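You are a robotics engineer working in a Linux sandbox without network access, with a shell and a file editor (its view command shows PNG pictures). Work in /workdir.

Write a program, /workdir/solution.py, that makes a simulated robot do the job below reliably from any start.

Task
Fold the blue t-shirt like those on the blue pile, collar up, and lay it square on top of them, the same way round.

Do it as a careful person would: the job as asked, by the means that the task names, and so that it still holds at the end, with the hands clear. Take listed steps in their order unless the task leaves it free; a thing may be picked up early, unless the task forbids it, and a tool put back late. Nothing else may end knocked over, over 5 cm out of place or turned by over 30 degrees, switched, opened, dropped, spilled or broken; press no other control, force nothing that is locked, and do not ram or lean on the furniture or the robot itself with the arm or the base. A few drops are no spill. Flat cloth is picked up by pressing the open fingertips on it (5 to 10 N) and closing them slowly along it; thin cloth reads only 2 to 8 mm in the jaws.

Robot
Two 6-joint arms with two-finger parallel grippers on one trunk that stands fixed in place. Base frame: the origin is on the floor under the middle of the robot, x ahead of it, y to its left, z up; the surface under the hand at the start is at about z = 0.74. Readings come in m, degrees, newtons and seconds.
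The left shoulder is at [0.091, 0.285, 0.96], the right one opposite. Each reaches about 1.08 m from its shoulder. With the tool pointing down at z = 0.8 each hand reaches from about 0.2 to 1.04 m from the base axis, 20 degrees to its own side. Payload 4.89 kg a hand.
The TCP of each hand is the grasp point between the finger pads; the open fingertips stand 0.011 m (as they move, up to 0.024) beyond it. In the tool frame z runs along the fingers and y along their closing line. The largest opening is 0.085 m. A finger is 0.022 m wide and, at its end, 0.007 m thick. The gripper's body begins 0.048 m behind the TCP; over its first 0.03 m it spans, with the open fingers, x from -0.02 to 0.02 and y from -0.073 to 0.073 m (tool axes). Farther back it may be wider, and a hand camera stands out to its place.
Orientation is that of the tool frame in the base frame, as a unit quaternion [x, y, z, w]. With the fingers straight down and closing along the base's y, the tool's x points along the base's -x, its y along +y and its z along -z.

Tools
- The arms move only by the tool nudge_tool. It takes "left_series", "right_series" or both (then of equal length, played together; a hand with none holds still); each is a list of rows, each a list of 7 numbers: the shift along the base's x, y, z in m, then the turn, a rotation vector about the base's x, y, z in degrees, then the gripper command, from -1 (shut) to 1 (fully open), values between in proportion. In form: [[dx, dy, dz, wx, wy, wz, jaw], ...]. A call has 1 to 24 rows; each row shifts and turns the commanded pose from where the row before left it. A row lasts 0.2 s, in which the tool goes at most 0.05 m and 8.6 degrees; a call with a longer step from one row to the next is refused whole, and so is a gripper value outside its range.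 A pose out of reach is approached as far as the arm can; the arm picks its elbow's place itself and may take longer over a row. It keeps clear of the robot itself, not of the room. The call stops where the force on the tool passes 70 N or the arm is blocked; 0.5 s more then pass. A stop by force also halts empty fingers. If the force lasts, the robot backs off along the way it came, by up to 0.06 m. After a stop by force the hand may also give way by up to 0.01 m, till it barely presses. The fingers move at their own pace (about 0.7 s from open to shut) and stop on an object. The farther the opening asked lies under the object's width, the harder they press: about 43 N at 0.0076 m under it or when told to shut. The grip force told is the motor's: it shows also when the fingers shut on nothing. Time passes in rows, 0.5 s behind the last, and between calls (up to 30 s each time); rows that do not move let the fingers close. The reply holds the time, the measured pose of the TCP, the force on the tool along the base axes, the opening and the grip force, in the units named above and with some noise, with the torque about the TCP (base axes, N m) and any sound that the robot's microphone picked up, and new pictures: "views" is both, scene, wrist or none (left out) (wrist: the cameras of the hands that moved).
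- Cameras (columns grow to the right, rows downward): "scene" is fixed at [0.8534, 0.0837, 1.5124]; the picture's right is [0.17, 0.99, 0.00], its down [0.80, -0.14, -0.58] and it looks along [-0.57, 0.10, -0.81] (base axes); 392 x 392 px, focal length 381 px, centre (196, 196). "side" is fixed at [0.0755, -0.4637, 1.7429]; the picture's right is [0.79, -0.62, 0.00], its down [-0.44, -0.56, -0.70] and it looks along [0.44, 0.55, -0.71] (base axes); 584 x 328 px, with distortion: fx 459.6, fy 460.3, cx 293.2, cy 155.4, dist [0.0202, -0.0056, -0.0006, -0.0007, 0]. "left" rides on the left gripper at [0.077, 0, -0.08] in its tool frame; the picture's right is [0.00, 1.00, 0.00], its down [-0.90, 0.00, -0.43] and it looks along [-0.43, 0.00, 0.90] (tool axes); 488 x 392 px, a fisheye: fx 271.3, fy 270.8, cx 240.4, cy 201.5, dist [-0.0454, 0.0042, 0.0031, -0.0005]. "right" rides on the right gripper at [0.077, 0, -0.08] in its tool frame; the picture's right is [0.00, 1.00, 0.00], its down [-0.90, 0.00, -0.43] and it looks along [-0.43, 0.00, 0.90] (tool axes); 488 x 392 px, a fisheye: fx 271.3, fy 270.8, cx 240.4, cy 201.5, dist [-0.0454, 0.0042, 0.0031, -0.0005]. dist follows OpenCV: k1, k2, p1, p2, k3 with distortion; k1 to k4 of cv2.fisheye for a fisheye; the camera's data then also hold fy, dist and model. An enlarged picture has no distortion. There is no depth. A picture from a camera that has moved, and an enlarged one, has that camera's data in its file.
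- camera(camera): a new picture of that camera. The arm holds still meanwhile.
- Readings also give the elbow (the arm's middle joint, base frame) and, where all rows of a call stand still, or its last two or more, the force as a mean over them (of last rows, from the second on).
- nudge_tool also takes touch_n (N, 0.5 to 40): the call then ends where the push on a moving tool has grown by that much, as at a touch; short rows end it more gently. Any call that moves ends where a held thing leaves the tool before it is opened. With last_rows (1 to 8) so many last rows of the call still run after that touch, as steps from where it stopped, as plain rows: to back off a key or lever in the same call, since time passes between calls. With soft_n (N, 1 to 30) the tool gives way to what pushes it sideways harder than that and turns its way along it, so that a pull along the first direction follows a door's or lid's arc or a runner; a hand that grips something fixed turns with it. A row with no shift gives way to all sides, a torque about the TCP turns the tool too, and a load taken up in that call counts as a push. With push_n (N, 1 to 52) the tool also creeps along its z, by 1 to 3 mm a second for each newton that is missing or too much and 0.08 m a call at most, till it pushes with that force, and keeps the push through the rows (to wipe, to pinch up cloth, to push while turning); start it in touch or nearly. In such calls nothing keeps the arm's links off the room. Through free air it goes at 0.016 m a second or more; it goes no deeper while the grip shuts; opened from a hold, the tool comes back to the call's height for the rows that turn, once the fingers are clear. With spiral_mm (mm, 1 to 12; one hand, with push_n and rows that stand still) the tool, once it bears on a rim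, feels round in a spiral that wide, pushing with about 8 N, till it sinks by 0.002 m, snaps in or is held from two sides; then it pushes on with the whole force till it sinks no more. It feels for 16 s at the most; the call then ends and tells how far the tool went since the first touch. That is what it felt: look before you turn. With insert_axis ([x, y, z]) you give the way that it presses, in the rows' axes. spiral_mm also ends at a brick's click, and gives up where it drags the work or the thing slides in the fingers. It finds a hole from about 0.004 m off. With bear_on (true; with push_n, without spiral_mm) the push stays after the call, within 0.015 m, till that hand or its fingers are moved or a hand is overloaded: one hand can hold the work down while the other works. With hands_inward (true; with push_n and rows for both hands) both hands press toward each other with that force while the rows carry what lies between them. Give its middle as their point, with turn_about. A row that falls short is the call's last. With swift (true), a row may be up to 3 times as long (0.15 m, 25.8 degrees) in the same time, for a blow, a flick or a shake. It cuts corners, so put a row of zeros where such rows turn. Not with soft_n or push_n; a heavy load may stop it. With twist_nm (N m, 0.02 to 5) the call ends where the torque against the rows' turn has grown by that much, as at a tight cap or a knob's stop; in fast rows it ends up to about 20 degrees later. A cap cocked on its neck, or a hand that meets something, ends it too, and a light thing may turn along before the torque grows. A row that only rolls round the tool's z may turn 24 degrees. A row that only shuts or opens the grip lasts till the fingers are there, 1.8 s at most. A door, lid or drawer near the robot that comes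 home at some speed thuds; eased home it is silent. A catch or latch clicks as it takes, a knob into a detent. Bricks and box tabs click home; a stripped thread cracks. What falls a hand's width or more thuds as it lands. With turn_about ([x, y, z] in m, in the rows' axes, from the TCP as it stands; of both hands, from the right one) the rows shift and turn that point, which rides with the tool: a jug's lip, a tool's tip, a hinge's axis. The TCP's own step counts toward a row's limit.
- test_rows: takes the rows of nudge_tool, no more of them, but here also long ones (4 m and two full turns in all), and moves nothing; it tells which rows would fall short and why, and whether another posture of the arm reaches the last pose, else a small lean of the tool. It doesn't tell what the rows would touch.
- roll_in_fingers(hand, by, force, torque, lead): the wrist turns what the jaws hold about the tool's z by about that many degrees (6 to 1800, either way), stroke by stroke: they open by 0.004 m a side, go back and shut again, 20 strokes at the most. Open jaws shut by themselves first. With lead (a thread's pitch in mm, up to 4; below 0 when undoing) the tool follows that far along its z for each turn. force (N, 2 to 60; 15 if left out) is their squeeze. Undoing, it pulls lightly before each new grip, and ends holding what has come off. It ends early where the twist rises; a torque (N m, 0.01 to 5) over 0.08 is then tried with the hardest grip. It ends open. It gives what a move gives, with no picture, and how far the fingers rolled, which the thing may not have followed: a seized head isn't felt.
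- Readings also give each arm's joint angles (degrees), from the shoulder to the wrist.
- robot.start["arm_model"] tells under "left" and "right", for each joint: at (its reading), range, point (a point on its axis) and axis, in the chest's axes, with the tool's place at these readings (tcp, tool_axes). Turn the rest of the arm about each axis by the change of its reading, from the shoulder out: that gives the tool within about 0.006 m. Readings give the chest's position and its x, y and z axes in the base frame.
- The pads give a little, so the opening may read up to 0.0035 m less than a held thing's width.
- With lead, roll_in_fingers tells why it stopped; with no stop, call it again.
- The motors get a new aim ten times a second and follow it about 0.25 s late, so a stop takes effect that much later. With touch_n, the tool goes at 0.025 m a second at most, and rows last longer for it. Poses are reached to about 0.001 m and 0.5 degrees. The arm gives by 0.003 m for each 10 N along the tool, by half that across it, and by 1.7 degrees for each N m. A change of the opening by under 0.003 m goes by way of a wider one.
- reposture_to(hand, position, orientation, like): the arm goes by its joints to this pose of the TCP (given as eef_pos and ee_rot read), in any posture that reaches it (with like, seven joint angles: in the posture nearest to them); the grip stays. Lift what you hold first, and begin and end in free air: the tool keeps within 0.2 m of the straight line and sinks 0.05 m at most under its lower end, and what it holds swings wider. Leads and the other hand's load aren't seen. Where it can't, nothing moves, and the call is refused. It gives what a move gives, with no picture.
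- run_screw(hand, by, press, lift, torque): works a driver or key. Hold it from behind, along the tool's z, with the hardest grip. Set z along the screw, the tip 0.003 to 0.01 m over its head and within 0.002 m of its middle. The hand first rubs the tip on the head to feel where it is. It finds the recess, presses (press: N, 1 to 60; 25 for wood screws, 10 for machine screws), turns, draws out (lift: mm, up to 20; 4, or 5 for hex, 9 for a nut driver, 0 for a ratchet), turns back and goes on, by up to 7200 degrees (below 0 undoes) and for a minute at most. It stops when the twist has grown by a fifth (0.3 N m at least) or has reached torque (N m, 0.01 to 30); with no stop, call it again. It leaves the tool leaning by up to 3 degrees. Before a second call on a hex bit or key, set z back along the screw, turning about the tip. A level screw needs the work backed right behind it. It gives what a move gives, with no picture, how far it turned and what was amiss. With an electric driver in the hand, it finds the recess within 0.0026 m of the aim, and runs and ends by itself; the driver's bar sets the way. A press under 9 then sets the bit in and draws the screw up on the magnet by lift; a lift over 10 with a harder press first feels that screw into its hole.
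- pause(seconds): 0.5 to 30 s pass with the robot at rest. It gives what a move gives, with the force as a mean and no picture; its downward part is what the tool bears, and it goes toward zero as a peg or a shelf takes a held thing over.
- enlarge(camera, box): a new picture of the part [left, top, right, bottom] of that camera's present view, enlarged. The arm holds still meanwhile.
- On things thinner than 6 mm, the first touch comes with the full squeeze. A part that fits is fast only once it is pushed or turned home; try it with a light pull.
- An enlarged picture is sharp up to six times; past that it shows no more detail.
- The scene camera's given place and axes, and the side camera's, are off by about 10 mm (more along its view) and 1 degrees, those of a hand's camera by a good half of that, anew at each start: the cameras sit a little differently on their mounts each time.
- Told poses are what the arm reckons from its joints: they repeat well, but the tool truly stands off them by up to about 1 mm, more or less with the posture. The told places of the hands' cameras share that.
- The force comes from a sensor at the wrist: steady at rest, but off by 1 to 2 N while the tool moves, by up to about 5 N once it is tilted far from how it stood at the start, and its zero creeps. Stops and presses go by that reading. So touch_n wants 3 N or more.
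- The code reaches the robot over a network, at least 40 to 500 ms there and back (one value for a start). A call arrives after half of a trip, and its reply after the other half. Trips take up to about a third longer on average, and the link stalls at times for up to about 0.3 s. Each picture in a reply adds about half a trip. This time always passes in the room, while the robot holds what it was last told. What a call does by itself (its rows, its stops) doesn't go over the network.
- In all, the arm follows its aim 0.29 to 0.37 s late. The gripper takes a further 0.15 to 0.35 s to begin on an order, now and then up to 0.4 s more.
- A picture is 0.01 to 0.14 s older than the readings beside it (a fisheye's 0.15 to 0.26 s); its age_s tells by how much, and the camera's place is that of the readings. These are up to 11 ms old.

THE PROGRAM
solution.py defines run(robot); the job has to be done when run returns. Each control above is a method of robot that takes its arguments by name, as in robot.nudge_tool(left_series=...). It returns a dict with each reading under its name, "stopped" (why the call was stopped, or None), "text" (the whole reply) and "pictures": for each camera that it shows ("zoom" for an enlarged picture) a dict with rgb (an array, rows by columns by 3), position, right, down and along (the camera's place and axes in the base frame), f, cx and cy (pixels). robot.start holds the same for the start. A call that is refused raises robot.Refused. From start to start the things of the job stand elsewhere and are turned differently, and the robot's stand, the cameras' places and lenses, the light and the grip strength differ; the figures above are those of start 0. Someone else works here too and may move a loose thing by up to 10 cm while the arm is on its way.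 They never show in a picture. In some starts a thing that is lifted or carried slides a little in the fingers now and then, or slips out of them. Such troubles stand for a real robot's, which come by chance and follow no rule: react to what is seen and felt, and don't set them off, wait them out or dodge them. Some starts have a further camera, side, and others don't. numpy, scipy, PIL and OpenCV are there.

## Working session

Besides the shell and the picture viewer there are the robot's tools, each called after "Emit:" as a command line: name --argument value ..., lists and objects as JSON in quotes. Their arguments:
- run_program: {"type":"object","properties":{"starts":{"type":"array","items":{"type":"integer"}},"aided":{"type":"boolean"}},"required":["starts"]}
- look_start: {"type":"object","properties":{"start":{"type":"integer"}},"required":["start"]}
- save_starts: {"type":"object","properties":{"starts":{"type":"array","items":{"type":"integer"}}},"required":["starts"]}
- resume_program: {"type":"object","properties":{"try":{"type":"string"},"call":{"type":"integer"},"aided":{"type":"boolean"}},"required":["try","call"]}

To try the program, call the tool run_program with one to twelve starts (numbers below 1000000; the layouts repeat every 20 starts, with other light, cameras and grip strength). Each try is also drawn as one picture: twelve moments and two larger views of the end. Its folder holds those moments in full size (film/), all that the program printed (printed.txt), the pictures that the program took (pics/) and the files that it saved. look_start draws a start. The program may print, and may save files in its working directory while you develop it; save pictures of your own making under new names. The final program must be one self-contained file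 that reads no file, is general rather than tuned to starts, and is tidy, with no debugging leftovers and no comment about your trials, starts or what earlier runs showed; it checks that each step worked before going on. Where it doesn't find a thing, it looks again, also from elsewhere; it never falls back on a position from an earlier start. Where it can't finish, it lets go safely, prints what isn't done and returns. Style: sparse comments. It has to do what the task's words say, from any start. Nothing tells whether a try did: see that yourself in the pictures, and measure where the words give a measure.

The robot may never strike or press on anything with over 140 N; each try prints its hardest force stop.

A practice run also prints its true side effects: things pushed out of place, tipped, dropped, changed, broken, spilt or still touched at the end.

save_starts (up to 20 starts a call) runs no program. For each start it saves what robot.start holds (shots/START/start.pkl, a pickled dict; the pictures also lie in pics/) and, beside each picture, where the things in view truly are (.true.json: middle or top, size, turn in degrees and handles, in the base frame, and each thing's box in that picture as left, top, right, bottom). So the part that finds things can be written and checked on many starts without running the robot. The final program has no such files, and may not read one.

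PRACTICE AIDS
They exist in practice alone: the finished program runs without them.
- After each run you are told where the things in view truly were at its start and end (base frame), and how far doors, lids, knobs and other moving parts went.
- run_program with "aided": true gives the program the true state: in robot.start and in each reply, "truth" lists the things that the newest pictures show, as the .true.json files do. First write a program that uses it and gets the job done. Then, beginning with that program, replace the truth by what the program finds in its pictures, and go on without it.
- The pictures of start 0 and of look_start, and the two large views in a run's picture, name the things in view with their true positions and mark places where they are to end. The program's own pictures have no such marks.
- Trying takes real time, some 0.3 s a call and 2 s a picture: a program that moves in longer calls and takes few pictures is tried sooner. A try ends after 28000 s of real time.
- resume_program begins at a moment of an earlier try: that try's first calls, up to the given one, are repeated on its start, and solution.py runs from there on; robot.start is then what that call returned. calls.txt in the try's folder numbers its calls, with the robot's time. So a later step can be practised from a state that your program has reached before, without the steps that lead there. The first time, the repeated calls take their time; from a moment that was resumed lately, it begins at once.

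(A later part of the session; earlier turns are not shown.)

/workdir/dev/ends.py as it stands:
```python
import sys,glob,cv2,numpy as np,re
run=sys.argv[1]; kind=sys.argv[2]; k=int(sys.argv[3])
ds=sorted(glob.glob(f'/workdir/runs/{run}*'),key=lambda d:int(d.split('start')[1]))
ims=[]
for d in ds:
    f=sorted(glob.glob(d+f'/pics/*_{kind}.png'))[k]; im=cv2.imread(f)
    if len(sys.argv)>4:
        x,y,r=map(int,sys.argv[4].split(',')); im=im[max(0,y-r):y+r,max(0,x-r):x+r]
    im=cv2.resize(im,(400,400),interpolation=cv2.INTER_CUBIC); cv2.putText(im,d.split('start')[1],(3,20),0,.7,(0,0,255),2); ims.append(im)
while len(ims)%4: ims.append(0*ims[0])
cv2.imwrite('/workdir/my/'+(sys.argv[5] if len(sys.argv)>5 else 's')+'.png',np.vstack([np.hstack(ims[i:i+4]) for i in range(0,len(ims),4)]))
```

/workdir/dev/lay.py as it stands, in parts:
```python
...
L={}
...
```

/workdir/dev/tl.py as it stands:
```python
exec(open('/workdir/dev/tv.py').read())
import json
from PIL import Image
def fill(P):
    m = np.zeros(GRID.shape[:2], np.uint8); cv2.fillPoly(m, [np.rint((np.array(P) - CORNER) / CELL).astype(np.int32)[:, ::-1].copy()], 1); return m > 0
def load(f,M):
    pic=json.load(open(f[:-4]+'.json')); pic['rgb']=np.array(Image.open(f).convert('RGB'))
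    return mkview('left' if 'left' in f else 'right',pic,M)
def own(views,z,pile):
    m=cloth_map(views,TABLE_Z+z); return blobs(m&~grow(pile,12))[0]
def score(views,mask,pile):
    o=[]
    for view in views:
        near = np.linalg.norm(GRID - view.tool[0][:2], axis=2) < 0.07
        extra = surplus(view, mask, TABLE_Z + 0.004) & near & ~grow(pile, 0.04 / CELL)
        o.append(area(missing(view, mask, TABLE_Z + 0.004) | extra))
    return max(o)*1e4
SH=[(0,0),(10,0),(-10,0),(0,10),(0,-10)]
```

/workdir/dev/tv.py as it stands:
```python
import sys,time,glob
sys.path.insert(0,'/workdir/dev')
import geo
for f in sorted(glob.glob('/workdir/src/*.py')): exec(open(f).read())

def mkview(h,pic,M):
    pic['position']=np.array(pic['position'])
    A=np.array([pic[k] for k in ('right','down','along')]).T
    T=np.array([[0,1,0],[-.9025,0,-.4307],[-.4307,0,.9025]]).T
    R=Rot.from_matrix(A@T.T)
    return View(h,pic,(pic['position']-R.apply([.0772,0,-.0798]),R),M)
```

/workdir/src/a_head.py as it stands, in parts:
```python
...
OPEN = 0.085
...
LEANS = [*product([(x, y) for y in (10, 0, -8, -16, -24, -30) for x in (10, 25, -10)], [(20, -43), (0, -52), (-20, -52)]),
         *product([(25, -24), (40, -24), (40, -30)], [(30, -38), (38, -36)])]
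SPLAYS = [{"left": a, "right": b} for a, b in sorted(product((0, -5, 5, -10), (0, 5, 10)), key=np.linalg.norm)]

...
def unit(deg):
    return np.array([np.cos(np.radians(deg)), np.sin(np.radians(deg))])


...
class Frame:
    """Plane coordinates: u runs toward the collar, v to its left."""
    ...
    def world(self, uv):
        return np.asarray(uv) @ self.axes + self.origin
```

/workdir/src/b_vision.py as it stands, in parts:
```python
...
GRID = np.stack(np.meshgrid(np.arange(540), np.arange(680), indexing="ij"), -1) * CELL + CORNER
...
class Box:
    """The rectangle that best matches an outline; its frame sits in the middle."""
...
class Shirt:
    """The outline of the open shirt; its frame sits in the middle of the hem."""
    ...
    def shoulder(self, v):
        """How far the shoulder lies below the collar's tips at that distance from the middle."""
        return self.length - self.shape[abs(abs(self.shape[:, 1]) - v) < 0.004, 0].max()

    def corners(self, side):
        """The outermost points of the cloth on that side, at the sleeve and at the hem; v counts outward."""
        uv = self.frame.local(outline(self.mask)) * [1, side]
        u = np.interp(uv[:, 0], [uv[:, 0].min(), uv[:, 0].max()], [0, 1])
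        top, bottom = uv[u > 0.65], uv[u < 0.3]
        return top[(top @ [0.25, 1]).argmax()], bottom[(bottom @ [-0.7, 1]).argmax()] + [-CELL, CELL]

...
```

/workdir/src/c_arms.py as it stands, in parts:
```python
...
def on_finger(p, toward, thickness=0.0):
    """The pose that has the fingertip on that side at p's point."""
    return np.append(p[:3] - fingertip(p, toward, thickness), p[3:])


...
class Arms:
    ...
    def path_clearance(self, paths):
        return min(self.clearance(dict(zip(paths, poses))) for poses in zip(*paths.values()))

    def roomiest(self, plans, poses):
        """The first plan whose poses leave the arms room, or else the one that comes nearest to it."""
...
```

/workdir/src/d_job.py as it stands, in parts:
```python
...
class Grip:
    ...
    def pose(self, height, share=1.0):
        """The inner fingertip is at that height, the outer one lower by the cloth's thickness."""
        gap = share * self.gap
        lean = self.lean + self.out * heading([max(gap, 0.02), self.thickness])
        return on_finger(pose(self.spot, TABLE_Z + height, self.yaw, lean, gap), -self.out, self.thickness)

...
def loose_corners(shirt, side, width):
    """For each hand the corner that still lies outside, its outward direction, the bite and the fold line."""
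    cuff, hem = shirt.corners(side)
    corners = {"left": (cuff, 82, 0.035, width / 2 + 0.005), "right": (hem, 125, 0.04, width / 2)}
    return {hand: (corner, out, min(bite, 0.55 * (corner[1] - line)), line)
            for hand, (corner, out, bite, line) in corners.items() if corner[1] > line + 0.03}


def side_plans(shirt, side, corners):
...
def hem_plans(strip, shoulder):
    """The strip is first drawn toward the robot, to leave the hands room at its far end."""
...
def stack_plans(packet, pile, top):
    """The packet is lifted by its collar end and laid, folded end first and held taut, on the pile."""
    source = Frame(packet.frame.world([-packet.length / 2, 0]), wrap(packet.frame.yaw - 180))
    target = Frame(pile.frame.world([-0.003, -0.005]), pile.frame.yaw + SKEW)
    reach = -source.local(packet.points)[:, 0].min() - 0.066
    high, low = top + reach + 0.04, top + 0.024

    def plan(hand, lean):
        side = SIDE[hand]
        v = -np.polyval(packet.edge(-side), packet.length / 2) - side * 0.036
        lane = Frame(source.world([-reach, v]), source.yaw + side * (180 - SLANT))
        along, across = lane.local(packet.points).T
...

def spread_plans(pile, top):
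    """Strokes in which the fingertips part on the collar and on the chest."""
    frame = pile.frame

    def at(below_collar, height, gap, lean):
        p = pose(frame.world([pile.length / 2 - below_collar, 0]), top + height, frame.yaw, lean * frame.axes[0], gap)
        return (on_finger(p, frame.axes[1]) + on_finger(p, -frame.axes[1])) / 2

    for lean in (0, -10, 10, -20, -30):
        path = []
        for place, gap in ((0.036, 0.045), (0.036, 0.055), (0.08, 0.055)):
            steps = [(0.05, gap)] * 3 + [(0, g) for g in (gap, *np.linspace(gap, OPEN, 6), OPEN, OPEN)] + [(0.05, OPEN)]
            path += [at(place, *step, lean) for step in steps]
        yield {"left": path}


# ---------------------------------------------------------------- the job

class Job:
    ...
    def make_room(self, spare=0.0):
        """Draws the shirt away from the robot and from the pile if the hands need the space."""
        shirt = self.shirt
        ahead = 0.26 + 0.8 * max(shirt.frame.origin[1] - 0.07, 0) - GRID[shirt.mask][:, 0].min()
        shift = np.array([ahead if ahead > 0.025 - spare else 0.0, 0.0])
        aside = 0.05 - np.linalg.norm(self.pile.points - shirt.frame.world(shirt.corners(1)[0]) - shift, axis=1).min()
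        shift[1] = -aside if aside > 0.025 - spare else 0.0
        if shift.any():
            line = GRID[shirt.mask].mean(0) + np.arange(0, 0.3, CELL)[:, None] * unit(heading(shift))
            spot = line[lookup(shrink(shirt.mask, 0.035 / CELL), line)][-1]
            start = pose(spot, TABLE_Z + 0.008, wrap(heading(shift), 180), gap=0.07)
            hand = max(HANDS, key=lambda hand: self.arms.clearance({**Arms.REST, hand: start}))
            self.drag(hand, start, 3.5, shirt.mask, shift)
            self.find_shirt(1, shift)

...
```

Emit:
run_program --starts '[100,1222,3344,45,5666,707,8813,919,20015,333336,470,61212]'

```text
start 100: the program ran to its end; ended at 166 s after 87 calls; force stops 0; side effects: none; picture: runs/028_start100/film.png
truly, at the start (base frame, m): blue t-shirt middle [0.548, 0.139, 0.742], its own corners (two of the hem, then the upper outer ends) [[0.314, -0.024, 0.742], [0.319, 0.309, 0.742], [0.666, 0.39, 0.743], [0.659, -0.115, 0.743]], the middle of its top edge [0.751, 0.136, 0.742], 100% lying open; folded blue t-shirt middle [0.497, 0.495, 0.771], turned -88.0 degrees; folded blue t-shirt middle [0.507, 0.5, 0.75], turned -91.0 degrees; white order tray middle [0.5, -0.285, 0.76], turned -90.0 degrees
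truly, at the end (base frame, m): blue t-shirt middle [0.486, 0.498, 0.795], its own corners (two of the hem, then the upper outer ends) [[0.562, 0.533, 0.793], [0.583, 0.463, 0.793], [0.51, 0.536, 0.794], [0.501, 0.454, 0.799]], the middle of its top edge [0.598, 0.5, 0.783], 27% lying open; white order tray middle [0.5, -0.285, 0.76], turned -90.0 degrees; folded blue t-shirt middle [0.497, 0.495, 0.771], turned -88.0 degrees; folded blue t-shirt middle [0.507, 0.5, 0.75], turned -91.0 degrees
The shirt lies folded on the pile.

start 1222: the program ran to its end; ended at 196 s after 105 calls; force stops 0; side effects: none; picture: runs/028_start1222/film.png
truly, at the start (base frame, m): blue t-shirt middle [0.434, 0.031, 0.742], its own corners (two of the hem, then the upper outer ends) [[0.208, -0.143, 0.742], [0.197, 0.19, 0.742], [0.541, 0.287, 0.743], [0.557, -0.217, 0.743]], the middle of its top edge [0.637, 0.038, 0.742], 100% lying open; white order tray middle [0.4, -0.385, 0.76], turned -90.0 degrees
truly, at the end (base frame, m): blue t-shirt middle [0.339, 0.444, 0.794], its own corners (two of the hem, then the upper outer ends) [[0.423, 0.499, 0.79], [0.433, 0.398, 0.795], [0.352, 0.482, 0.787], [0.349, 0.41, 0.791]], the middle of its top edge [0.449, 0.452, 0.783], 28% lying open; folded blue t-shirt middle [0.353, 0.444, 0.771], turned -84.0 degrees; white order tray middle [0.4, -0.385, 0.76], turned -90.0 degrees; folded blue t-shirt middle [0.365, 0.453, 0.75], turned -86.0 degrees
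The shirt lies folded on the pile.

start 3344: the program ran to its end; ended at 204 s after 88 calls; force stops 0; side effects: none; picture: runs/028_start3344/film.png
truly, at the start (base frame, m): blue t-shirt middle [0.501, 0.02, 0.742], its own corners (two of the hem, then the upper outer ends) [[0.289, -0.171, 0.742], [0.253, 0.16, 0.742], [0.588, 0.283, 0.743], [0.642, -0.219, 0.743]], the middle of its top edge [0.703, 0.042, 0.742], 100% lying open; folded blue t-shirt middle [0.484, 0.4, 0.771], turned -79.0 degrees; white order tray middle [0.4, -0.385, 0.76], turned -90.0 degrees; folded blue t-shirt middle [0.494, 0.412, 0.75], turned -81.0 degrees
truly, at the end (base frame, m): blue t-shirt middle [0.472, 0.401, 0.794], its own corners (two of the hem, then the upper outer ends) [[0.547, 0.448, 0.791], [0.571, 0.379, 0.789], [0.497, 0.445, 0.791], [0.47, 0.367, 0.798]], the middle of its top edge [0.585, 0.426, 0.783], 28% lying open; folded blue t-shirt middle [0.484, 0.4, 0.771], turned -79.0 degrees; folded blue t-shirt middle [0.494, 0.412, 0.75], turned -81.0 degrees; white order tray middle [0.4, -0.385, 0.76], turned -90.0 degrees
The shirt lies folded on the pile.

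start 45: the program ran to its end; ended at 194 s after 86 calls; force stops 0; side effects: none; picture: runs/028_start45/film.png
truly, at the start (base frame, m): blue t-shirt middle [0.501, 0.064, 0.742], its own corners (two of the hem, then the upper outer ends) [[0.287, -0.124, 0.742], [0.255, 0.207, 0.742], [0.591, 0.326, 0.743], [0.64, -0.177, 0.743]], the middle of its top edge [0.703, 0.083, 0.742], 100% lying open; folded blue t-shirt middle [0.442, 0.458, 0.771], turned -75.0 degrees; folded blue t-shirt middle [0.452, 0.47, 0.75], turned -78.0 degrees; white order tray middle [0.4, -0.335, 0.76], turned -90.0 degrees
truly, at the end (base frame, m): blue t-shirt middle [0.429, 0.463, 0.795], its own corners (two of the hem, then the upper outer ends) [[0.497, 0.52, 0.79], [0.527, 0.442, 0.793], [0.441, 0.509, 0.79], [0.439, 0.429, 0.794]], the middle of its top edge [0.535, 0.494, 0.783], 27% lying open; folded blue t-shirt middle [0.442, 0.458, 0.771], turned -75.0 degrees; white order tray middle [0.4, -0.335, 0.76], turned -90.0 degrees; folded blue t-shirt middle [0.452, 0.47, 0.75], turned -78.0 degrees
The shirt lies folded on the pile.

start 5666: the program ran to its end; ended at 166 s after 89 calls; force stops 0; side effects: none; picture: runs/028_start5666/film.png
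truly, at the start (base frame, m): blue t-shirt middle [0.527, 0.03, 0.742], its own corners (two of the hem, then the upper outer ends) [[0.305, -0.148, 0.742], [0.287, 0.184, 0.742], [0.628, 0.289, 0.743], [0.654, -0.215, 0.742]], the middle of its top edge [0.73, 0.041, 0.742], 100% lying open; folded blue t-shirt middle [0.398, 0.418, 0.771], turned -98.0 degrees; white order tray middle [0.45, -0.385, 0.76], turned -90.0 degrees; folded blue t-shirt middle [0.408, 0.415, 0.75], turned -100.0 degrees
truly, at the end (base frame, m): blue t-shirt middle [0.384, 0.42, 0.794], its own corners (two of the hem, then the upper outer ends) [[0.478, 0.435, 0.793], [0.483, 0.366, 0.787], [0.421, 0.465, 0.791], [0.398, 0.369, 0.796]], the middle of its top edge [0.495, 0.412, 0.783], 26% lying open; folded blue t-shirt middle [0.398, 0.418, 0.771], turned -98.0 degrees; folded blue t-shirt middle [0.408, 0.415, 0.75], turned -100.0 degrees; white order tray middle [0.45, -0.385, 0.76], turned -90.0 degrees
The shirt lies folded on the pile.

start 707: the program ran to its end; ended at 195 s after 89 calls; force stops 0; side effects: none; picture: runs/028_start707/film.png
truly, at the start (base frame, m): blue t-shirt middle [0.49, 0.013, 0.742], its own corners (two of the hem, then the upper outer ends) [[0.252, -0.144, 0.742], [0.265, 0.188, 0.742], [0.615, 0.26, 0.743], [0.594, -0.244, 0.742]], the middle of its top edge [0.693, 0.005, 0.742], 100% lying open; folded blue t-shirt middle [0.537, 0.415, 0.771], turned -105.0 degrees; folded blue t-shirt middle [0.547, 0.415, 0.75], turned -108.0 degrees; white order tray middle [0.45, -0.385, 0.76], turned -90.0 degrees
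truly, at the end (base frame, m): blue t-shirt middle [0.52, 0.417, 0.793], its own corners (two of the hem, then the upper outer ends) [[0.623, 0.443, 0.791], [0.606, 0.352, 0.791], [0.547, 0.453, 0.79], [0.514, 0.384, 0.792]], the middle of its top edge [0.629, 0.399, 0.784], 28% lying open; folded blue t-shirt middle [0.538, 0.415, 0.771], turned -105.0 degrees; folded blue t-shirt middle [0.547, 0.415, 0.75], turned -108.0 degrees; white order tray middle [0.45, -0.385, 0.76], turned -90.0 degrees
The shirt lies folded on the pile.

start 8813: the program ran to its end; ended at 193 s after 87 calls; force stops 0; side effects: none; picture: runs/028_start8813/film.png
truly, at the start (base frame, m): blue t-shirt middle [0.48, 0.037, 0.742], its own corners (two of the hem, then the upper outer ends) [[0.25, -0.131, 0.742], [0.247, 0.202, 0.742], [0.592, 0.29, 0.743], [0.597, -0.214, 0.743]], the middle of its top edge [0.683, 0.039, 0.742], 100% lying open; folded blue t-shirt middle [0.52, 0.424, 0.771], turned -78.0 degrees; folded blue t-shirt middle [0.531, 0.436, 0.75], turned -81.0 degrees; white order tray middle [0.45, -0.385, 0.76], turned -90.0 degrees
truly, at the end (base frame, m): blue t-shirt middle [0.512, 0.415, 0.793], its own corners (two of the hem, then the upper outer ends) [[0.605, 0.468, 0.796], [0.627, 0.388, 0.793], [0.509, 0.458, 0.79], [0.533, 0.377, 0.794]], the middle of its top edge [0.608, 0.443, 0.789], 27% lying open; folded blue t-shirt middle [0.52, 0.424, 0.771], turned -78.0 degrees; folded blue t-shirt middle [0.531, 0.436, 0.75], turned -81.0 degrees; white order tray middle [0.45, -0.385, 0.76], turned -90.0 degrees
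The shirt lies folded on the pile.

start 919: the program ran to its end; ended at 175 s after 91 calls; force stops 0; side effects: none; picture: runs/028_start919/film.png
truly, at the start (base frame, m): blue t-shirt middle [0.576, 0.128, 0.742], its own corners (two of the hem, then the upper outer ends) [[0.351, -0.047, 0.742], [0.338, 0.286, 0.742], [0.681, 0.385, 0.743], [0.701, -0.12, 0.743]], the middle of its top edge [0.779, 0.136, 0.742], 100% lying open; folded blue t-shirt middle [0.508, 0.496, 0.771], turned -95.0 degrees; folded blue t-shirt middle [0.518, 0.495, 0.75], turned -97.0 degrees; white order tray middle [0.5, -0.285, 0.76], turned -90.0 degrees
truly, at the end (base frame, m): blue t-shirt middle [0.493, 0.494, 0.793], its own corners (two of the hem, then the upper outer ends) [[0.58, 0.522, 0.794], [0.578, 0.445, 0.789], [0.529, 0.532, 0.792], [0.515, 0.439, 0.795]], the middle of its top edge [0.606, 0.495, 0.783], 28% lying open; white order tray middle [0.5, -0.285, 0.76], turned -90.0 degrees; folded blue t-shirt middle [0.508, 0.496, 0.771], turned -95.0 degrees; folded blue t-shirt middle [0.518, 0.495, 0.75], turned -97.0 degrees
The shirt lies folded on the pile.

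start 20015: the program ran to its end; ended at 208 s after 99 calls; force stops 0; side effects: none; picture: runs/028_start20015/film.png
truly, at the start (base frame, m): blue t-shirt middle [0.476, 0.111, 0.742], its own corners (two of the hem, then the upper outer ends) [[0.247, -0.059, 0.742], [0.242, 0.274, 0.742], [0.587, 0.365, 0.743], [0.595, -0.139, 0.743]], the middle of its top edge [0.679, 0.114, 0.742], 100% lying open; folded blue t-shirt middle [0.344, 0.5, 0.771], turned -88.0 degrees; folded blue t-shirt middle [0.355, 0.505, 0.75], turned -90.0 degrees; white order tray middle [0.4, -0.285, 0.76], turned -90.0 degrees
truly, at the end (base frame, m): blue t-shirt middle [0.33, 0.503, 0.795], its own corners (two of the hem, then the upper outer ends) [[0.409, 0.539, 0.791], [0.418, 0.448, 0.789], [0.342, 0.541, 0.786], [0.328, 0.478, 0.791]], the middle of its top edge [0.444, 0.51, 0.784], 28% lying open; white order tray middle [0.4, -0.285, 0.76], turned -90.0 degrees; folded blue t-shirt middle [0.345, 0.5, 0.771], turned -88.0 degrees; folded blue t-shirt middle [0.355, 0.505, 0.75], turned -90.0 degrees
The shirt lies folded on the pile.

start 333336: the program ran to its end; ended at 184 s after 93 calls; force stops 0; side effects: none; picture: runs/028_start333336/film.png
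truly, at the start (base frame, m): blue t-shirt middle [0.49, 0.008, 0.742], its own corners (two of the hem, then the upper outer ends) [[0.272, -0.175, 0.742], [0.246, 0.157, 0.742], [0.585, 0.269, 0.743], [0.624, -0.234, 0.743]], the middle of its top edge [0.692, 0.024, 0.742], 100% lying open; folded blue t-shirt middle [0.512, 0.444, 0.771], turned -89.0 degrees; folded blue t-shirt middle [0.522, 0.447, 0.75], turned -92.0 degrees; white order tray middle [0.45, -0.385, 0.76], turned -90.0 degrees
truly, at the end (base frame, m): blue t-shirt middle [0.504, 0.436, 0.793], its own corners (two of the hem, then the upper outer ends) [[0.592, 0.466, 0.79], [0.603, 0.398, 0.791], [0.525, 0.477, 0.788], [0.517, 0.384, 0.799]], the middle of its top edge [0.609, 0.438, 0.791], 27% lying open; folded blue t-shirt middle [0.512, 0.444, 0.771], turned -89.0 degrees; folded blue t-shirt middle [0.522, 0.447, 0.75], turned -92.0 degrees; white order tray middle [0.45, -0.385, 0.76], turned -90.0 degrees
The shirt lies folded on the pile.

start 470: the program ran to its end; ended at 197 s after 101 calls; force stops 0; side effects: none; picture: runs/028_start470/film.png
truly, at the start (base frame, m): blue t-shirt middle [0.42, 0.02, 0.742], its own corners (two of the hem, then the upper outer ends) [[0.186, -0.143, 0.742], [0.191, 0.19, 0.742], [0.539, 0.27, 0.743], [0.531, -0.234, 0.743]], the middle of its top edge [0.623, 0.017, 0.742], 100% lying open; folded blue t-shirt middle [0.377, 0.427, 0.771], turned -83.0 degrees; folded blue t-shirt middle [0.389, 0.436, 0.75], turned -86.0 degrees; white order tray middle [0.4, -0.385, 0.76], turned -90.0 degrees
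truly, at the end (base frame, m): blue t-shirt middle [0.368, 0.425, 0.794], its own corners (two of the hem, then the upper outer ends) [[0.452, 0.457, 0.792], [0.465, 0.393, 0.792], [0.387, 0.465, 0.788], [0.374, 0.387, 0.795]], the middle of its top edge [0.467, 0.41, 0.789], 27% lying open; folded blue t-shirt middle [0.377, 0.427, 0.771], turned -83.0 degrees; folded blue t-shirt middle [0.389, 0.436, 0.75], turned -86.0 degrees; white order tray middle [0.4, -0.385, 0.76], turned -90.0 degrees
The shirt lies folded on the pile.

start 61212: the program ran to its end; ended at 183 s after 99 calls; force stops 0; side effects: none; picture: runs/028_start61212/film.png
truly, at the start (base frame, m): blue t-shirt middle [0.619, 0.129, 0.742], its own corners (two of the hem, then the upper outer ends) [[0.396, -0.049, 0.742], [0.379, 0.284, 0.742], [0.721, 0.387, 0.743], [0.747, -0.117, 0.743]], the middle of its top edge [0.822, 0.14, 0.742], 100% lying open; folded blue t-shirt middle [0.617, 0.508, 0.771], turned -102.0 degrees; folded blue t-shirt middle [0.627, 0.506, 0.75], turned -105.0 degrees; white order tray middle [0.55, -0.285, 0.76], turned -90.0 degrees
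truly, at the end (base frame, m): blue t-shirt middle [0.604, 0.498, 0.792], its own corners (two of the hem, then the upper outer ends) [[0.696, 0.512, 0.793], [0.69, 0.434, 0.793], [0.646, 0.533, 0.789], [0.614, 0.449, 0.796]], the middle of its top edge [0.696, 0.462, 0.787], 28% lying open; white order tray middle [0.55, -0.285, 0.76], turned -90.0 degrees; folded blue t-shirt middle [0.617, 0.508, 0.771], turned -102.0 degrees; folded blue t-shirt middle [0.627, 0.506, 0.75], turned -105.0 degrees
The shirt lies folded on the pile.
```

```bash
cd /workdir; cp -r src old/src_028; python3 dev/ends.py 028 zoom 0 250,250,150; grep -c "MOVED\|out of reach\|blocked" runs/028*/log.txt; for d in runs/028*; do echo $d; grep "^packet\|^strip\|^pile" $d/log.txt | tail -5; done
```

```text
runs/028_start100/log.txt:0
runs/028_start1222/log.txt:0
runs/028_start20015/log.txt:0
runs/028_start333336/log.txt:0
runs/028_start3344/log.txt:0
runs/028_start45/log.txt:0
runs/028_start470/log.txt:0
runs/028_start5666/log.txt:0
runs/028_start61212/log.txt:0
runs/028_start707/log.txt:0
runs/028_start8813/log.txt:0
runs/028_start919/log.txt:0
runs/028_start100
strip c[0.531, 0.141] yaw-1.4 L0.432 W0.175 taper-0.001 fill1.01 over0.008
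packet True c[0.59, 0.14] yaw1.1 L0.223 W0.177 taper0.017 fill1.00 over0.008
packet True c[0.591, 0.141] yaw180.6 L0.230 W0.175 taper0.010 fill1.00 over0.006
pile c[0.493, 0.496] yaw2.7 L0.213 W0.178 taper0.013 fill0.99 over0.006
pile c[0.495, 0.498] yaw1.9 L0.216 W0.190 taper0.005 fill0.98 over0.010
runs/028_start1222
strip c[0.477, 0.03] yaw1.8 L0.431 W0.183 taper-0.005 fill1.01 over0.008
packet True c[0.582, 0.033] yaw5.4 L0.222 W0.186 taper0.000 fill0.99 over0.008
packet True c[0.583, 0.034] yaw181.0 L0.228 W0.187 taper-0.005 fill0.99 over0.008
pile c[0.347, 0.445] yaw7.4 L0.213 W0.177 taper0.013 fill0.99 over0.006
pile c[0.344, 0.444] yaw4.2 L0.214 W0.197 taper0.011 fill0.97 over0.010
runs/028_start20015
strip c[0.503, 0.109] yaw1.0 L0.430 W0.183 taper-0.003 fill1.01 over0.008
packet True c[0.58, 0.107] yaw0.2 L0.224 W0.185 taper0.004 fill0.99 over0.008
packet True c[0.579, 0.106] yaw179.9 L0.230 W0.183 taper0.002 fill1.00 over0.008
pile c[0.339, 0.501] yaw2.8 L0.213 W0.178 taper0.012 fill0.99 over0.005
pile c[0.338, 0.504] yaw-0.5 L0.221 W0.199 taper0.002 fill0.96 over0.010
runs/028_start333336
strip c[0.473, 0.007] yaw5.4 L0.432 W0.180 taper-0.006 fill1.01 over0.007
packet True c[0.579, 0.014] yaw9.0 L0.217 W0.183 taper-0.004 fill0.99 over0.006
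packet True c[0.578, 0.014] yaw180.8 L0.222 W0.183 taper-0.008 fill1.00 over0.008
pile c[0.508, 0.445] yaw1.4 L0.214 W0.180 taper0.012 fill0.99 over0.006
pile c[0.508, 0.439] yaw-1.7 L0.214 W0.194 taper0.007 fill0.99 over0.015
runs/028_start3344
strip c[0.484, 0.017] yaw6.3 L0.434 W0.183 taper-0.003 fill1.01 over0.008
packet True c[0.583, 0.027] yaw7.4 L0.229 W0.184 taper-0.001 fill1.00 over0.007
packet True c[0.584, 0.027] yaw180.7 L0.233 W0.183 taper-0.001 fill1.00 over0.008
pile c[0.479, 0.4] yaw12.4 L0.216 W0.180 taper0.012 fill0.99 over0.007
pile c[0.48, 0.403] yaw8.5 L0.223 W0.195 taper0.002 fill0.98 over0.011
runs/028_start45
strip c[0.482, 0.059] yaw6.0 L0.433 W0.182 taper-0.000 fill1.01 over0.009
packet True c[0.58, 0.068] yaw6.1 L0.224 W0.185 taper0.009 fill0.99 over0.006
packet True c[0.579, 0.066] yaw180.3 L0.230 W0.182 taper0.006 fill1.00 over0.006
pile c[0.437, 0.457] yaw15.9 L0.214 W0.179 taper0.012 fill0.99 over0.007
pile c[0.438, 0.464] yaw14.6 L0.210 W0.199 taper0.003 fill0.99 over0.011
runs/028_start470
strip c[0.494, 0.019] yaw-0.9 L0.433 W0.185 taper-0.004 fill1.01 over0.009
packet True c[0.585, 0.018] yaw0.5 L0.222 W0.186 taper0.001 fill1.00 over0.006
packet True c[0.586, 0.019] yaw179.8 L0.228 W0.185 taper0.003 fill1.00 over0.008
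pile c[0.373, 0.429] yaw7.6 L0.215 W0.179 taper0.012 fill0.99 over0.006
pile c[0.376, 0.426] yaw-0.6 L0.218 W0.194 taper-0.009 fill0.98 over0.012
runs/028_start5666
strip c[0.509, 0.031] yaw2.9 L0.434 W0.179 taper0.005 fill1.01 over0.009
packet True c[0.585, 0.031] yaw2.3 L0.221 W0.181 taper0.012 fill1.00 over0.008
packet True c[0.585, 0.032] yaw179.1 L0.227 W0.180 taper0.007 fill1.00 over0.008
pile c[0.393, 0.421] yaw-7.0 L0.214 W0.179 taper0.014 fill0.99 over0.007
pile c[0.391, 0.422] yaw-9.0 L0.218 W0.189 taper0.006 fill0.98 over0.010
runs/028_start61212
strip c[0.603, 0.106] yaw3.5 L0.434 W0.185 taper-0.001 fill1.01 over0.009
packet True c[0.583, 0.106] yaw4.3 L0.224 W0.187 taper0.002 fill1.00 over0.007
packet True c[0.582, 0.106] yaw179.9 L0.227 W0.187 taper-0.002 fill1.00 over0.007
pile c[0.614, 0.51] yaw-11.3 L0.215 W0.180 taper0.014 fill0.99 over0.007
pile c[0.609, 0.499] yaw-12.4 L0.220 W0.194 taper0.003 fill0.99 over0.011
runs/028_start707
strip c[0.473, 0.013] yaw-1.6 L0.433 W0.184 taper-0.007 fill1.01 over0.009
packet True c[0.576, 0.009] yaw-0.1 L0.224 W0.185 taper0.002 fill0.99 over0.008
packet True c[0.575, 0.008] yaw182.6 L0.227 W0.185 taper0.002 fill1.00 over0.006
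pile c[0.533, 0.418] yaw-14.5 L0.216 W0.181 taper0.011 fill0.99 over0.006
pile c[0.528, 0.415] yaw-12.1 L0.221 W0.198 taper0.010 fill0.99 over0.008
runs/028_start8813
strip c[0.462, 0.033] yaw0.7 L0.432 W0.182 taper-0.007 fill1.01 over0.009
packet True c[0.566, 0.035] yaw0.9 L0.213 W0.188 taper0.017 fill1.00 over0.007
packet True c[0.567, 0.035] yaw178.8 L0.220 W0.185 taper0.014 fill1.00 over0.010
pile c[0.515, 0.423] yaw13.0 L0.214 W0.179 taper0.012 fill0.99 over0.006
pile c[0.517, 0.416] yaw12.1 L0.210 W0.197 taper0.022 fill0.99 over0.009
runs/028_start919
strip c[0.558, 0.13] yaw2.5 L0.434 W0.179 taper0.003 fill1.01 over0.009
packet True c[0.586, 0.134] yaw3.5 L0.228 W0.180 taper0.007 fill0.99 over0.008
packet True c[0.583, 0.134] yaw180.1 L0.234 W0.179 taper0.004 fill1.00 over0.006
pile c[0.503, 0.498] yaw-3.6 L0.215 W0.180 taper0.013 fill0.99 over0.007
pile c[0.498, 0.494] yaw-5.1 L0.224 W0.194 taper0.008 fill0.98 over0.010
```

View /workdir/my/s.png

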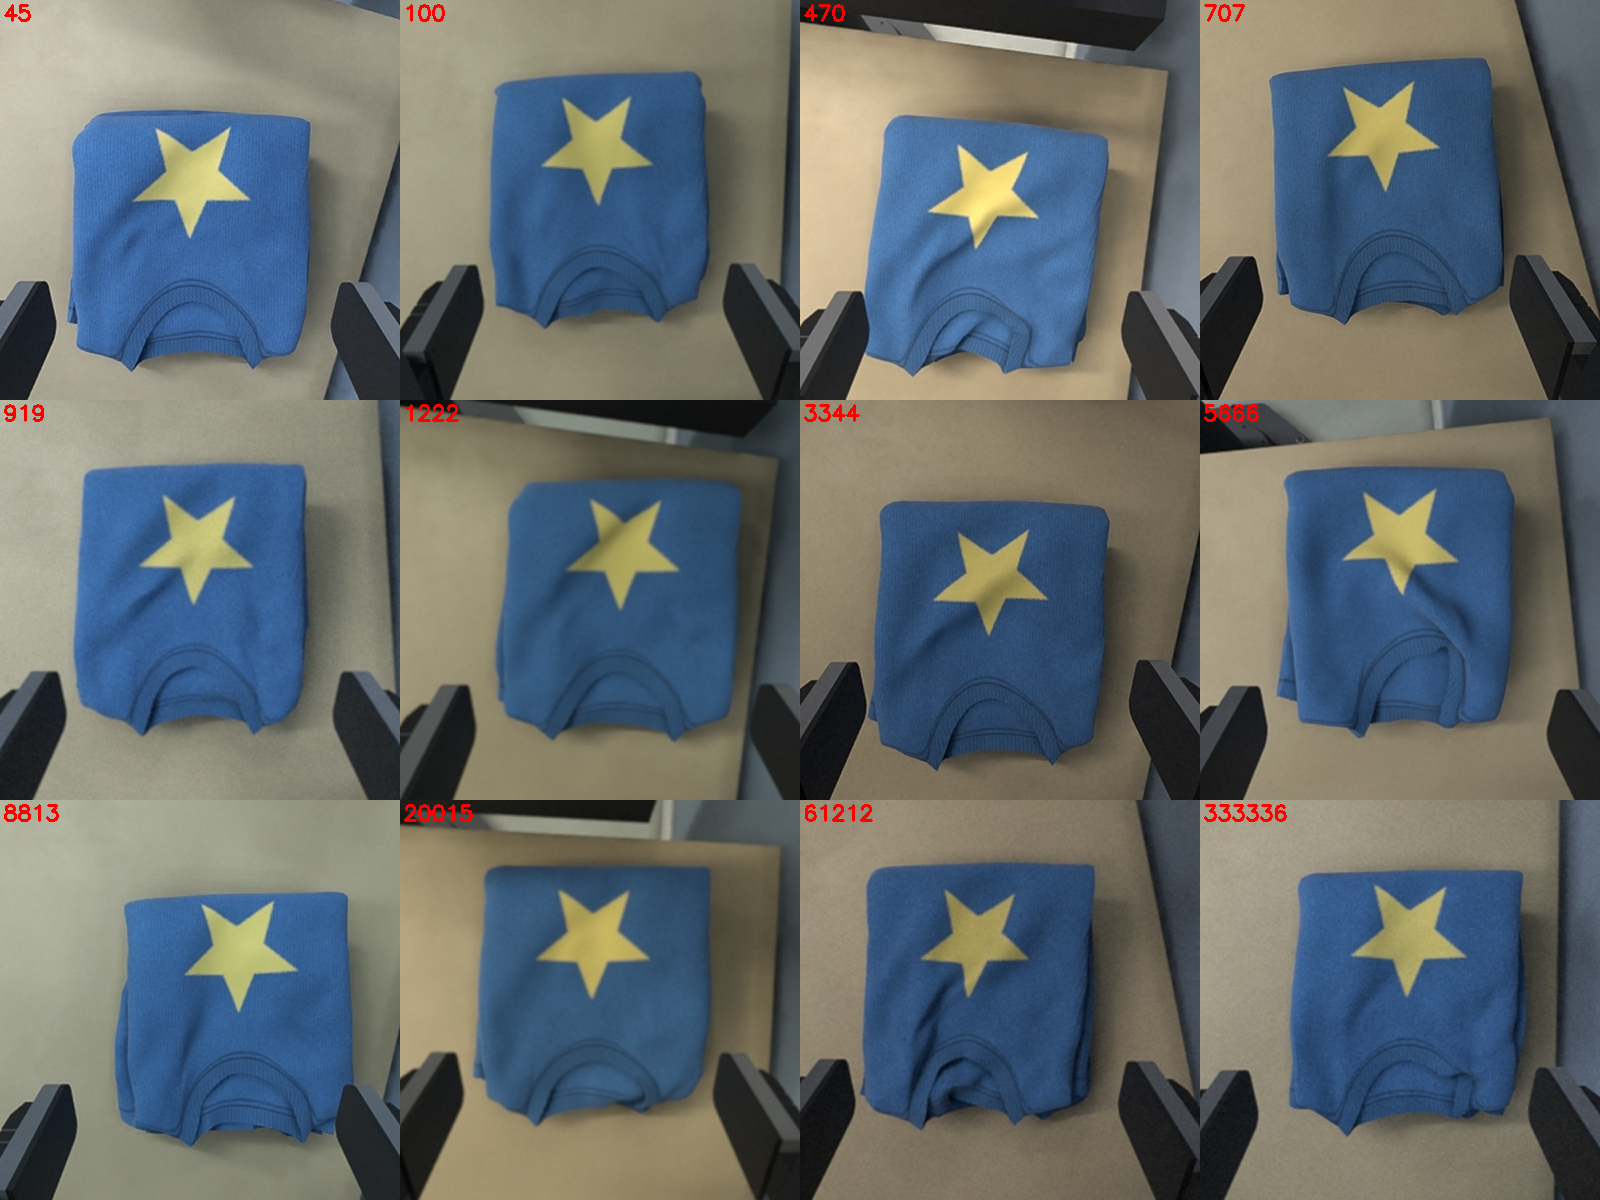

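View /workdir/runs/028_start61212/film.png

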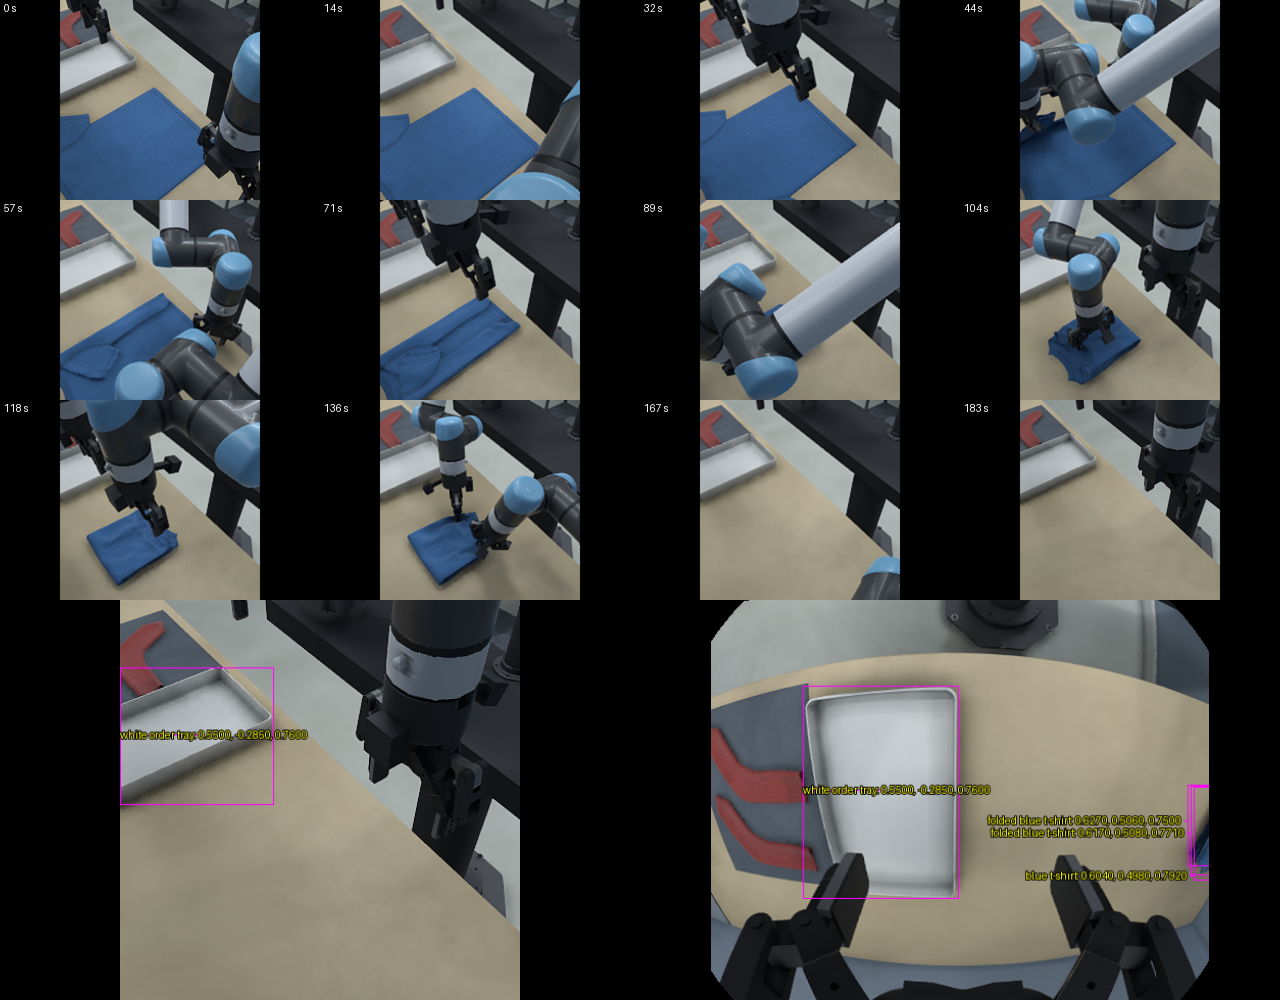

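```bash
cd /workdir; sed -i 's/pile.frame.world(\[-0.003, -0.005\])/pile.frame.world([-0.001, -0.004])/' src/d_job.py; cat > dev/t12.py <<'E'
exec(open('/workdir/dev/tl.py').read())
from lay import L
class R: start={}
A=np.array([[*l['tray'],*(l['pile']-l['tray']),l['pyaw'],*(l['hem']+.23*unit(l['yaw'])-l['tray']),l['yaw']] for l in L.values()])
print(A.min(0).round(3),A.max(0).round(3))
sh=np.array([[-.111,-.088],[.093,-.088],[.115,-.05],[.1,0],[.115,.05],[.093,.088],[-.111,.088]])
d=json.load(open('/workdir/runs/009_start0/s0.json'))
rng=np.random.default_rng(int(sys.argv[1]))
P=lambda plan:{h:[g.pose(.12),g.pose(0)]+a[::2]+b+lv[-2:] for h,(g,a,b,lv) in plan.items()}
def best(arms,plans,P):
    try: p=arms.roomiest(plans,P); return round(1000*arms.path_clearance(P(p))),p
    except GiveUp: return -99,None
bad=0
for n in range(int(sys.argv[2])):
    tray=A[rng.integers(20),:2] if n%2 else np.array([rng.choice([.4,.45,.5,.55]),rng.choice([-.385,-.335,-.285])])
    pl=tray+rng.uniform([-.085,.75],[.11,.84]); py=rng.uniform(-23,23); yaw=rng.uniform(-7,7); hem=tray+rng.uniform([.01,.385],[.12,.43])-.23*unit(yaw)
    arms=Arms(R); arms.limits=tray+[.48,.975]
    pile=Box(fill(Frame(pl-[.004,0],py).world(sh)),0)
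    packet=Box(fill(Frame([.585,hem[1]+.3*np.sin(np.radians(yaw))],180).world(sh)),180)
    c,p=best(arms,stack_plans(packet,pile,.782),P)
    s,_=best(arms,spread_plans(pile,.782),lambda p:p)
    near=hem[0]-.166*abs(np.sin(np.radians(yaw))); F=Frame([hem[0]+(lambda a:a-.005 if a>.015 else -.005)(.26+.8*max(hem[1]-.07,0)-near),hem[1]],yaw); shirt=Shirt(fill(F.world(d['shape']))); o=[]
    for side in (-1,1): o.append(best(arms,side_plans(shirt,side,loose_corners(shirt,side,.18)),P)[0])
    q=np.array(d['shape']); q[:,1]=np.clip(q[:,1],-.09,.09); o.append(best(arms,hem_plans(Box(fill(F.world(q)),0),shirt.shoulder(.088)),P)[0])
    o.append(best(arms,(pose(pl + [0.02, -aside], .982, 0, (18, -lean)) for aside, lean in product((0.01, 0.06, 0.12), (5, 12, 20, 28))),lambda p:{"left":[p]})[0])
    if min(c,s,*o)<0: bad+=1; print(n,tray,pl.round(3),round(py),hem.round(3),round(yaw),'stack',c,p and [p[h][2][-1][4:6].tolist() for h in p],'spread',s,o,flush=True)
print(bad)
E
OMP_NUM_THREADS=1 timeout 550 python3 dev/t12.py 0 150
```

```text
[  0.4    -0.385  -0.068   0.758 -17.      0.018   0.388  -2.407] [ 0.55  -0.285  0.097  0.83  20.     0.111  0.424  6.207]
1 [ 0.5   -0.285] [0.521 0.549] 15 [0.376 0.129] -7 stack -1 [[-10.0, -30.0], [0.0, -52.0]] spread 4 [49, 47, 25, 37]
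13 [ 0.5   -0.335] [0.557 0.498] 22 [0.377 0.121] -7 stack -3 [[-10.0, -30.0], [0.0, -52.0]] spread 12 [49, 50, 25, 22]
14 [ 0.4   -0.285] [0.344 0.553] 18 [0.234 0.092] 5 stack -8 [[25.0, -30.0], [20.0, -43.0]] spread 40 [50, 27, 25, 63]
37 [ 0.5   -0.285] [0.478 0.554] 13 [0.326 0.14 ] 0 stack -5 [[-10.0, -30.0], [0.0, -52.0]] spread 8 [56, 23, 25, 38]
61 [ 0.4   -0.385] [0.427 0.454] 16 [0.278 0.013] 4 stack -6 [[-10.0, -30.0], [20.0, -43.0]] spread 12 [39, 26, 23, 16]
75 [ 0.5   -0.285] [0.604 0.546] 21 [0.337 0.132] 1 stack -99 None spread 6 [62, 30, 25, 32]
108 [ 0.55  -0.335] [0.619 0.457] 11 [0.438 0.065] 1 stack 9 [[10.0, -16.0], [0.0, -52.0]] spread 18 [-99, 70, 25, 52]
110 [ 0.55  -0.335] [0.472 0.504] 15 [0.424 0.083] -5 stack -5 [[-10.0, -30.0], [20.0, -43.0]] spread 8 [59, 69, 25, 26]
115 [ 0.4   -0.335] [0.318 0.425] -16 [0.181 0.1  ] -2 stack -5 [[40.0, -30.0], [38.0, -36.0]] spread 91 [40, 31, 25, 96]
118 [ 0.55  -0.285] [0.551 0.555] 16 [0.351 0.124] 2 stack -7 [[-10.0, -30.0], [-20.0, -52.0]] spread 9 [71, 40, 25, 30]
10
```

```bash
cd /workdir; python3 - <<'E'
p='src/d_job.py'; s=open(p).read()
old=s[s.index("def spread_plans"):s.index("# ---------------------------------------------------------------- the job")]
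new='''def spread_plans(pile, top):
    """Strokes in which the fingertips part: evenly on the collar, and toward each side on the chest."""
    frame = pile.frame

    def at(below_collar, side, height, gap, lean):
        middle = frame.world([pile.length / 2 - below_collar, side * (gap / 2 - 0.016)])
        p = pose(middle, top + height, frame.yaw, lean * frame.axes[0], gap)
        return (on_finger(p, frame.axes[1]) + on_finger(p, -frame.axes[1])) / 2

    for lean in (0, -10, 10, -20, -30):
        path = []
        for below_collar, side, gap in STROKES:
            steps = [(0.05, gap)] * 3 + [(0, g) for g in (gap, *np.linspace(gap, OPEN, 6), OPEN, OPEN)] + [(0.05, OPEN)]
            path += [at(below_collar, side, *step, lean) for step in steps]
        yield {"left": path}


'''
s=s.replace(old,new)
old=s[s.index('        """Draws the shirt away from the robot'):s.index("        aside = 0.05")]
new='''        """Draws the shirt to where the hands reach it and have space, if it is not there."""
        shirt = self.shirt
        too_near = 0.26 + 0.8 * max(shirt.frame.origin[1] - 0.07, 0) - GRID[shirt.mask][:, 0].min()
        too_far = shirt.frame.world(shirt.corners(-1)[0] * [1, -1]) @ [1, -0.8] - 0.89
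        ahead = too_near if too_near > 0 else -max(too_far, 0)
        shift = np.array([ahead if abs(ahead) > 0.025 - spare else 0.0, 0.0])
'''
s=s.replace(old,new)
open(p,'w').write(s)
p='src/a_head.py'; s=open(p).read()
s=s.replace('SPLAYS =','STROKES = [(0.036, 0, 0.045), (0.036, 0, 0.055), (0.076, -1, 0.06), (0.076, 1, 0.06)]\nSPLAYS =')
open(p,'w').write(s)
E
cat > dev/t13.py <<'E'
exec(open('/workdir/dev/t12.py').read().split('bad=0')[0])
arms=Arms(R)
for y in (0,.04,.08,.12):
    o=[]
    for x in (.36,.38,.4,.42,.44,.46):
        arms.limits=np.array([x+.6,.7])
        shirt=Shirt(fill(Frame([x,y],0).world(d['shape']))); o.append((round(shirt.frame.world(shirt.corners(-1)[0] * [1, -1]) @ [1, -0.8],3).item(),best(arms,side_plans(shirt,-1,loose_corners(shirt,-1,.18)),P)[0]))
    print(y,o)
for tray,pl,py in (([.5,-.285],[.604,.546],21),([.55,-.285],[.551,.555],16),([.4,-.285],[.344,.553],18),([.4,-.385],[.427,.454],16)):
    arms.limits=np.array(tray)+[.48,.975]; pile=Box(fill(Frame(np.array(pl)-[.004,0],py).world(sh)),0); packet=Box(fill(Frame([.585,.12],180).world(sh)),180)
    res=[]
    for l in product([(x,y) for x in (-25,-10,10,25) for y in (-24,-30,-36)],[(20,-43),(20,-50),(0,-52),(-20,-52),(0,-58),(-20,-58),(-35,-50)]):
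        LEANS[:]=[l]; res.append((round(1000*arms.path_clearance(P(next(stack_plans(packet,pile,.782))))),l))
    print(pl,sorted(res)[::-1][:6])
for n,l in L.items():
    arms.limits=np.array([l['tray'][0]+.48,.59 if l['tray'][1]<-.36 else .64 if l['tray'][1]<-.3 else .71 if n==1 else .69])
    pile=Box(fill(Frame(l['pile'],l['pyaw']).world(sh)),0)
    print(n,[round(1000*arms.path_clearance(p)) for p in spread_plans(pile,.782)],[round(1000*arms.path_clearance({'right':p['left']})) for p in spread_plans(pile,.782)])
E
python3 dev/t13.py 0
```

```text
[  0.4    -0.385  -0.068   0.758 -17.      0.018   0.388  -2.407] [ 0.55  -0.285  0.097  0.83  20.     0.111  0.424  6.207]
0 [(0.904, 72), (0.924, -99), (0.944, -99), (0.964, -99), (0.984, -99), (1.004, -99)]
0.04 [(0.872, 76), (0.892, 84), (0.912, 69), (0.932, -99), (0.952, -99), (0.972, -99)]
0.08 [(0.84, 70), (0.86, 64), (0.88, 73), (0.9, 69), (0.92, 67), (0.94, -99)]
0.12 [(0.808, 65), (0.828, 60), (0.848, 54), (0.868, 48), (0.888, 58), (0.908, 65)]
[0.604, 0.546] [(-1000, ((25, -24), (20, -43))), (-1000, ((25, -24), (20, -50))), (-1000, ((25, -24), (0, -52))), (-1000, ((25, -24), (0, -58))), (-1000, ((25, -24), (-20, -52))), (-1000, ((25, -24), (-20, -58)))]
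[0.551, 0.555] [(-6, ((10, -36), (-20, -52))), (-6, ((10, -36), (-20, -58))), (-6, ((10, -36), (-35, -50))), (-6, ((-10, -36), (-20, -52))), (-6, ((-10, -36), (-20, -58))), (-6, ((-10, -36), (-35, -50)))]
[0.344, 0.553] [(-9, ((25, -30), (20, -43))), (-9, ((25, -30), (20, -50))), (-9, ((25, -36), (20, -50))), (-12, ((25, -36), (20, -43))), (-15, ((25, -36), (0, -58))), (-17, ((25, -36), (0, -52)))]
[0.427, 0.454] [(-5, ((10, -36), (20, -50))), (-5, ((10, -36), (0, -52))), (-5, ((10, -36), (0, -58))), (-5, ((10, -36), (-20, -52))), (-5, ((10, -36), (-20, -58))), (-5, ((10, -36), (-35, -50)))]
0 [46, 54, 38, 62, 71] [-1000, -1000, -1000, -1000, -1000]
1 [39, 51, 29, 64, 66] [-1000, -1000, -1000, -1000, -1000]
2 [9, 23, -6, -1000, -1000] [-1000, -1000, -1000, -1000, 48]
3 [15, 24, 6, 31, 38] [-1000, -1000, -1000, -1000, -1000]
4 [10, 20, 0, 30, 38] [-1000, -1000, -1000, -1000, 93]
5 [27, 42, 11, 55, 61] [-1000, -1000, -1000, -1000, -1000]
6 [17, 22, 14, -1000, -1000] [-1000, -1000, -1000, -1000, 74]
7 [6, 1, 11, -3, -6] [-1000, -1000, -1000, -1000, -1000]
8 [23, 25, 22, 27, 32] [-1000, -1000, -1000, -1000, 97]
9 [1, 8, -7, 16, 23] [-1000, -1000, -1000, -1000, -1000]
10 [12, 26, -1, -1000, -1000] [-1000, -1000, -1000, 64, 66]
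11 [4, 18, -10, 30, -1000] [-1000, -1000, -1000, -1000, 64]
12 [27, 24, 30, 22, 20] [-1000, -1000, -1000, -1000, -1000]
13 [-10, 1, -22, 11, 19] [-1000, -1000, -1000, -1000, -1000]
14 [42, 52, 31, -1000, -1000] [115, 116, -1000, 113, 100]
15 [81, -1000, 64, -1000, -1000] [-1000, -1000, -1000, -1000, -1000]
16 [-20, -15, -26, -9, -3] [-1000, -1000, -1000, -1000, -1000]
17 [10, 24, -5, 37, 48] [-1000, -1000, -1000, -1000, 102]
18 [32, 29, 37, 28, -1000] [-1000, -1000, -1000, -1000, 101]
19 [46, 50, 42, 55, 61] [-1000, -1000, -1000, -1000, -1000]
```

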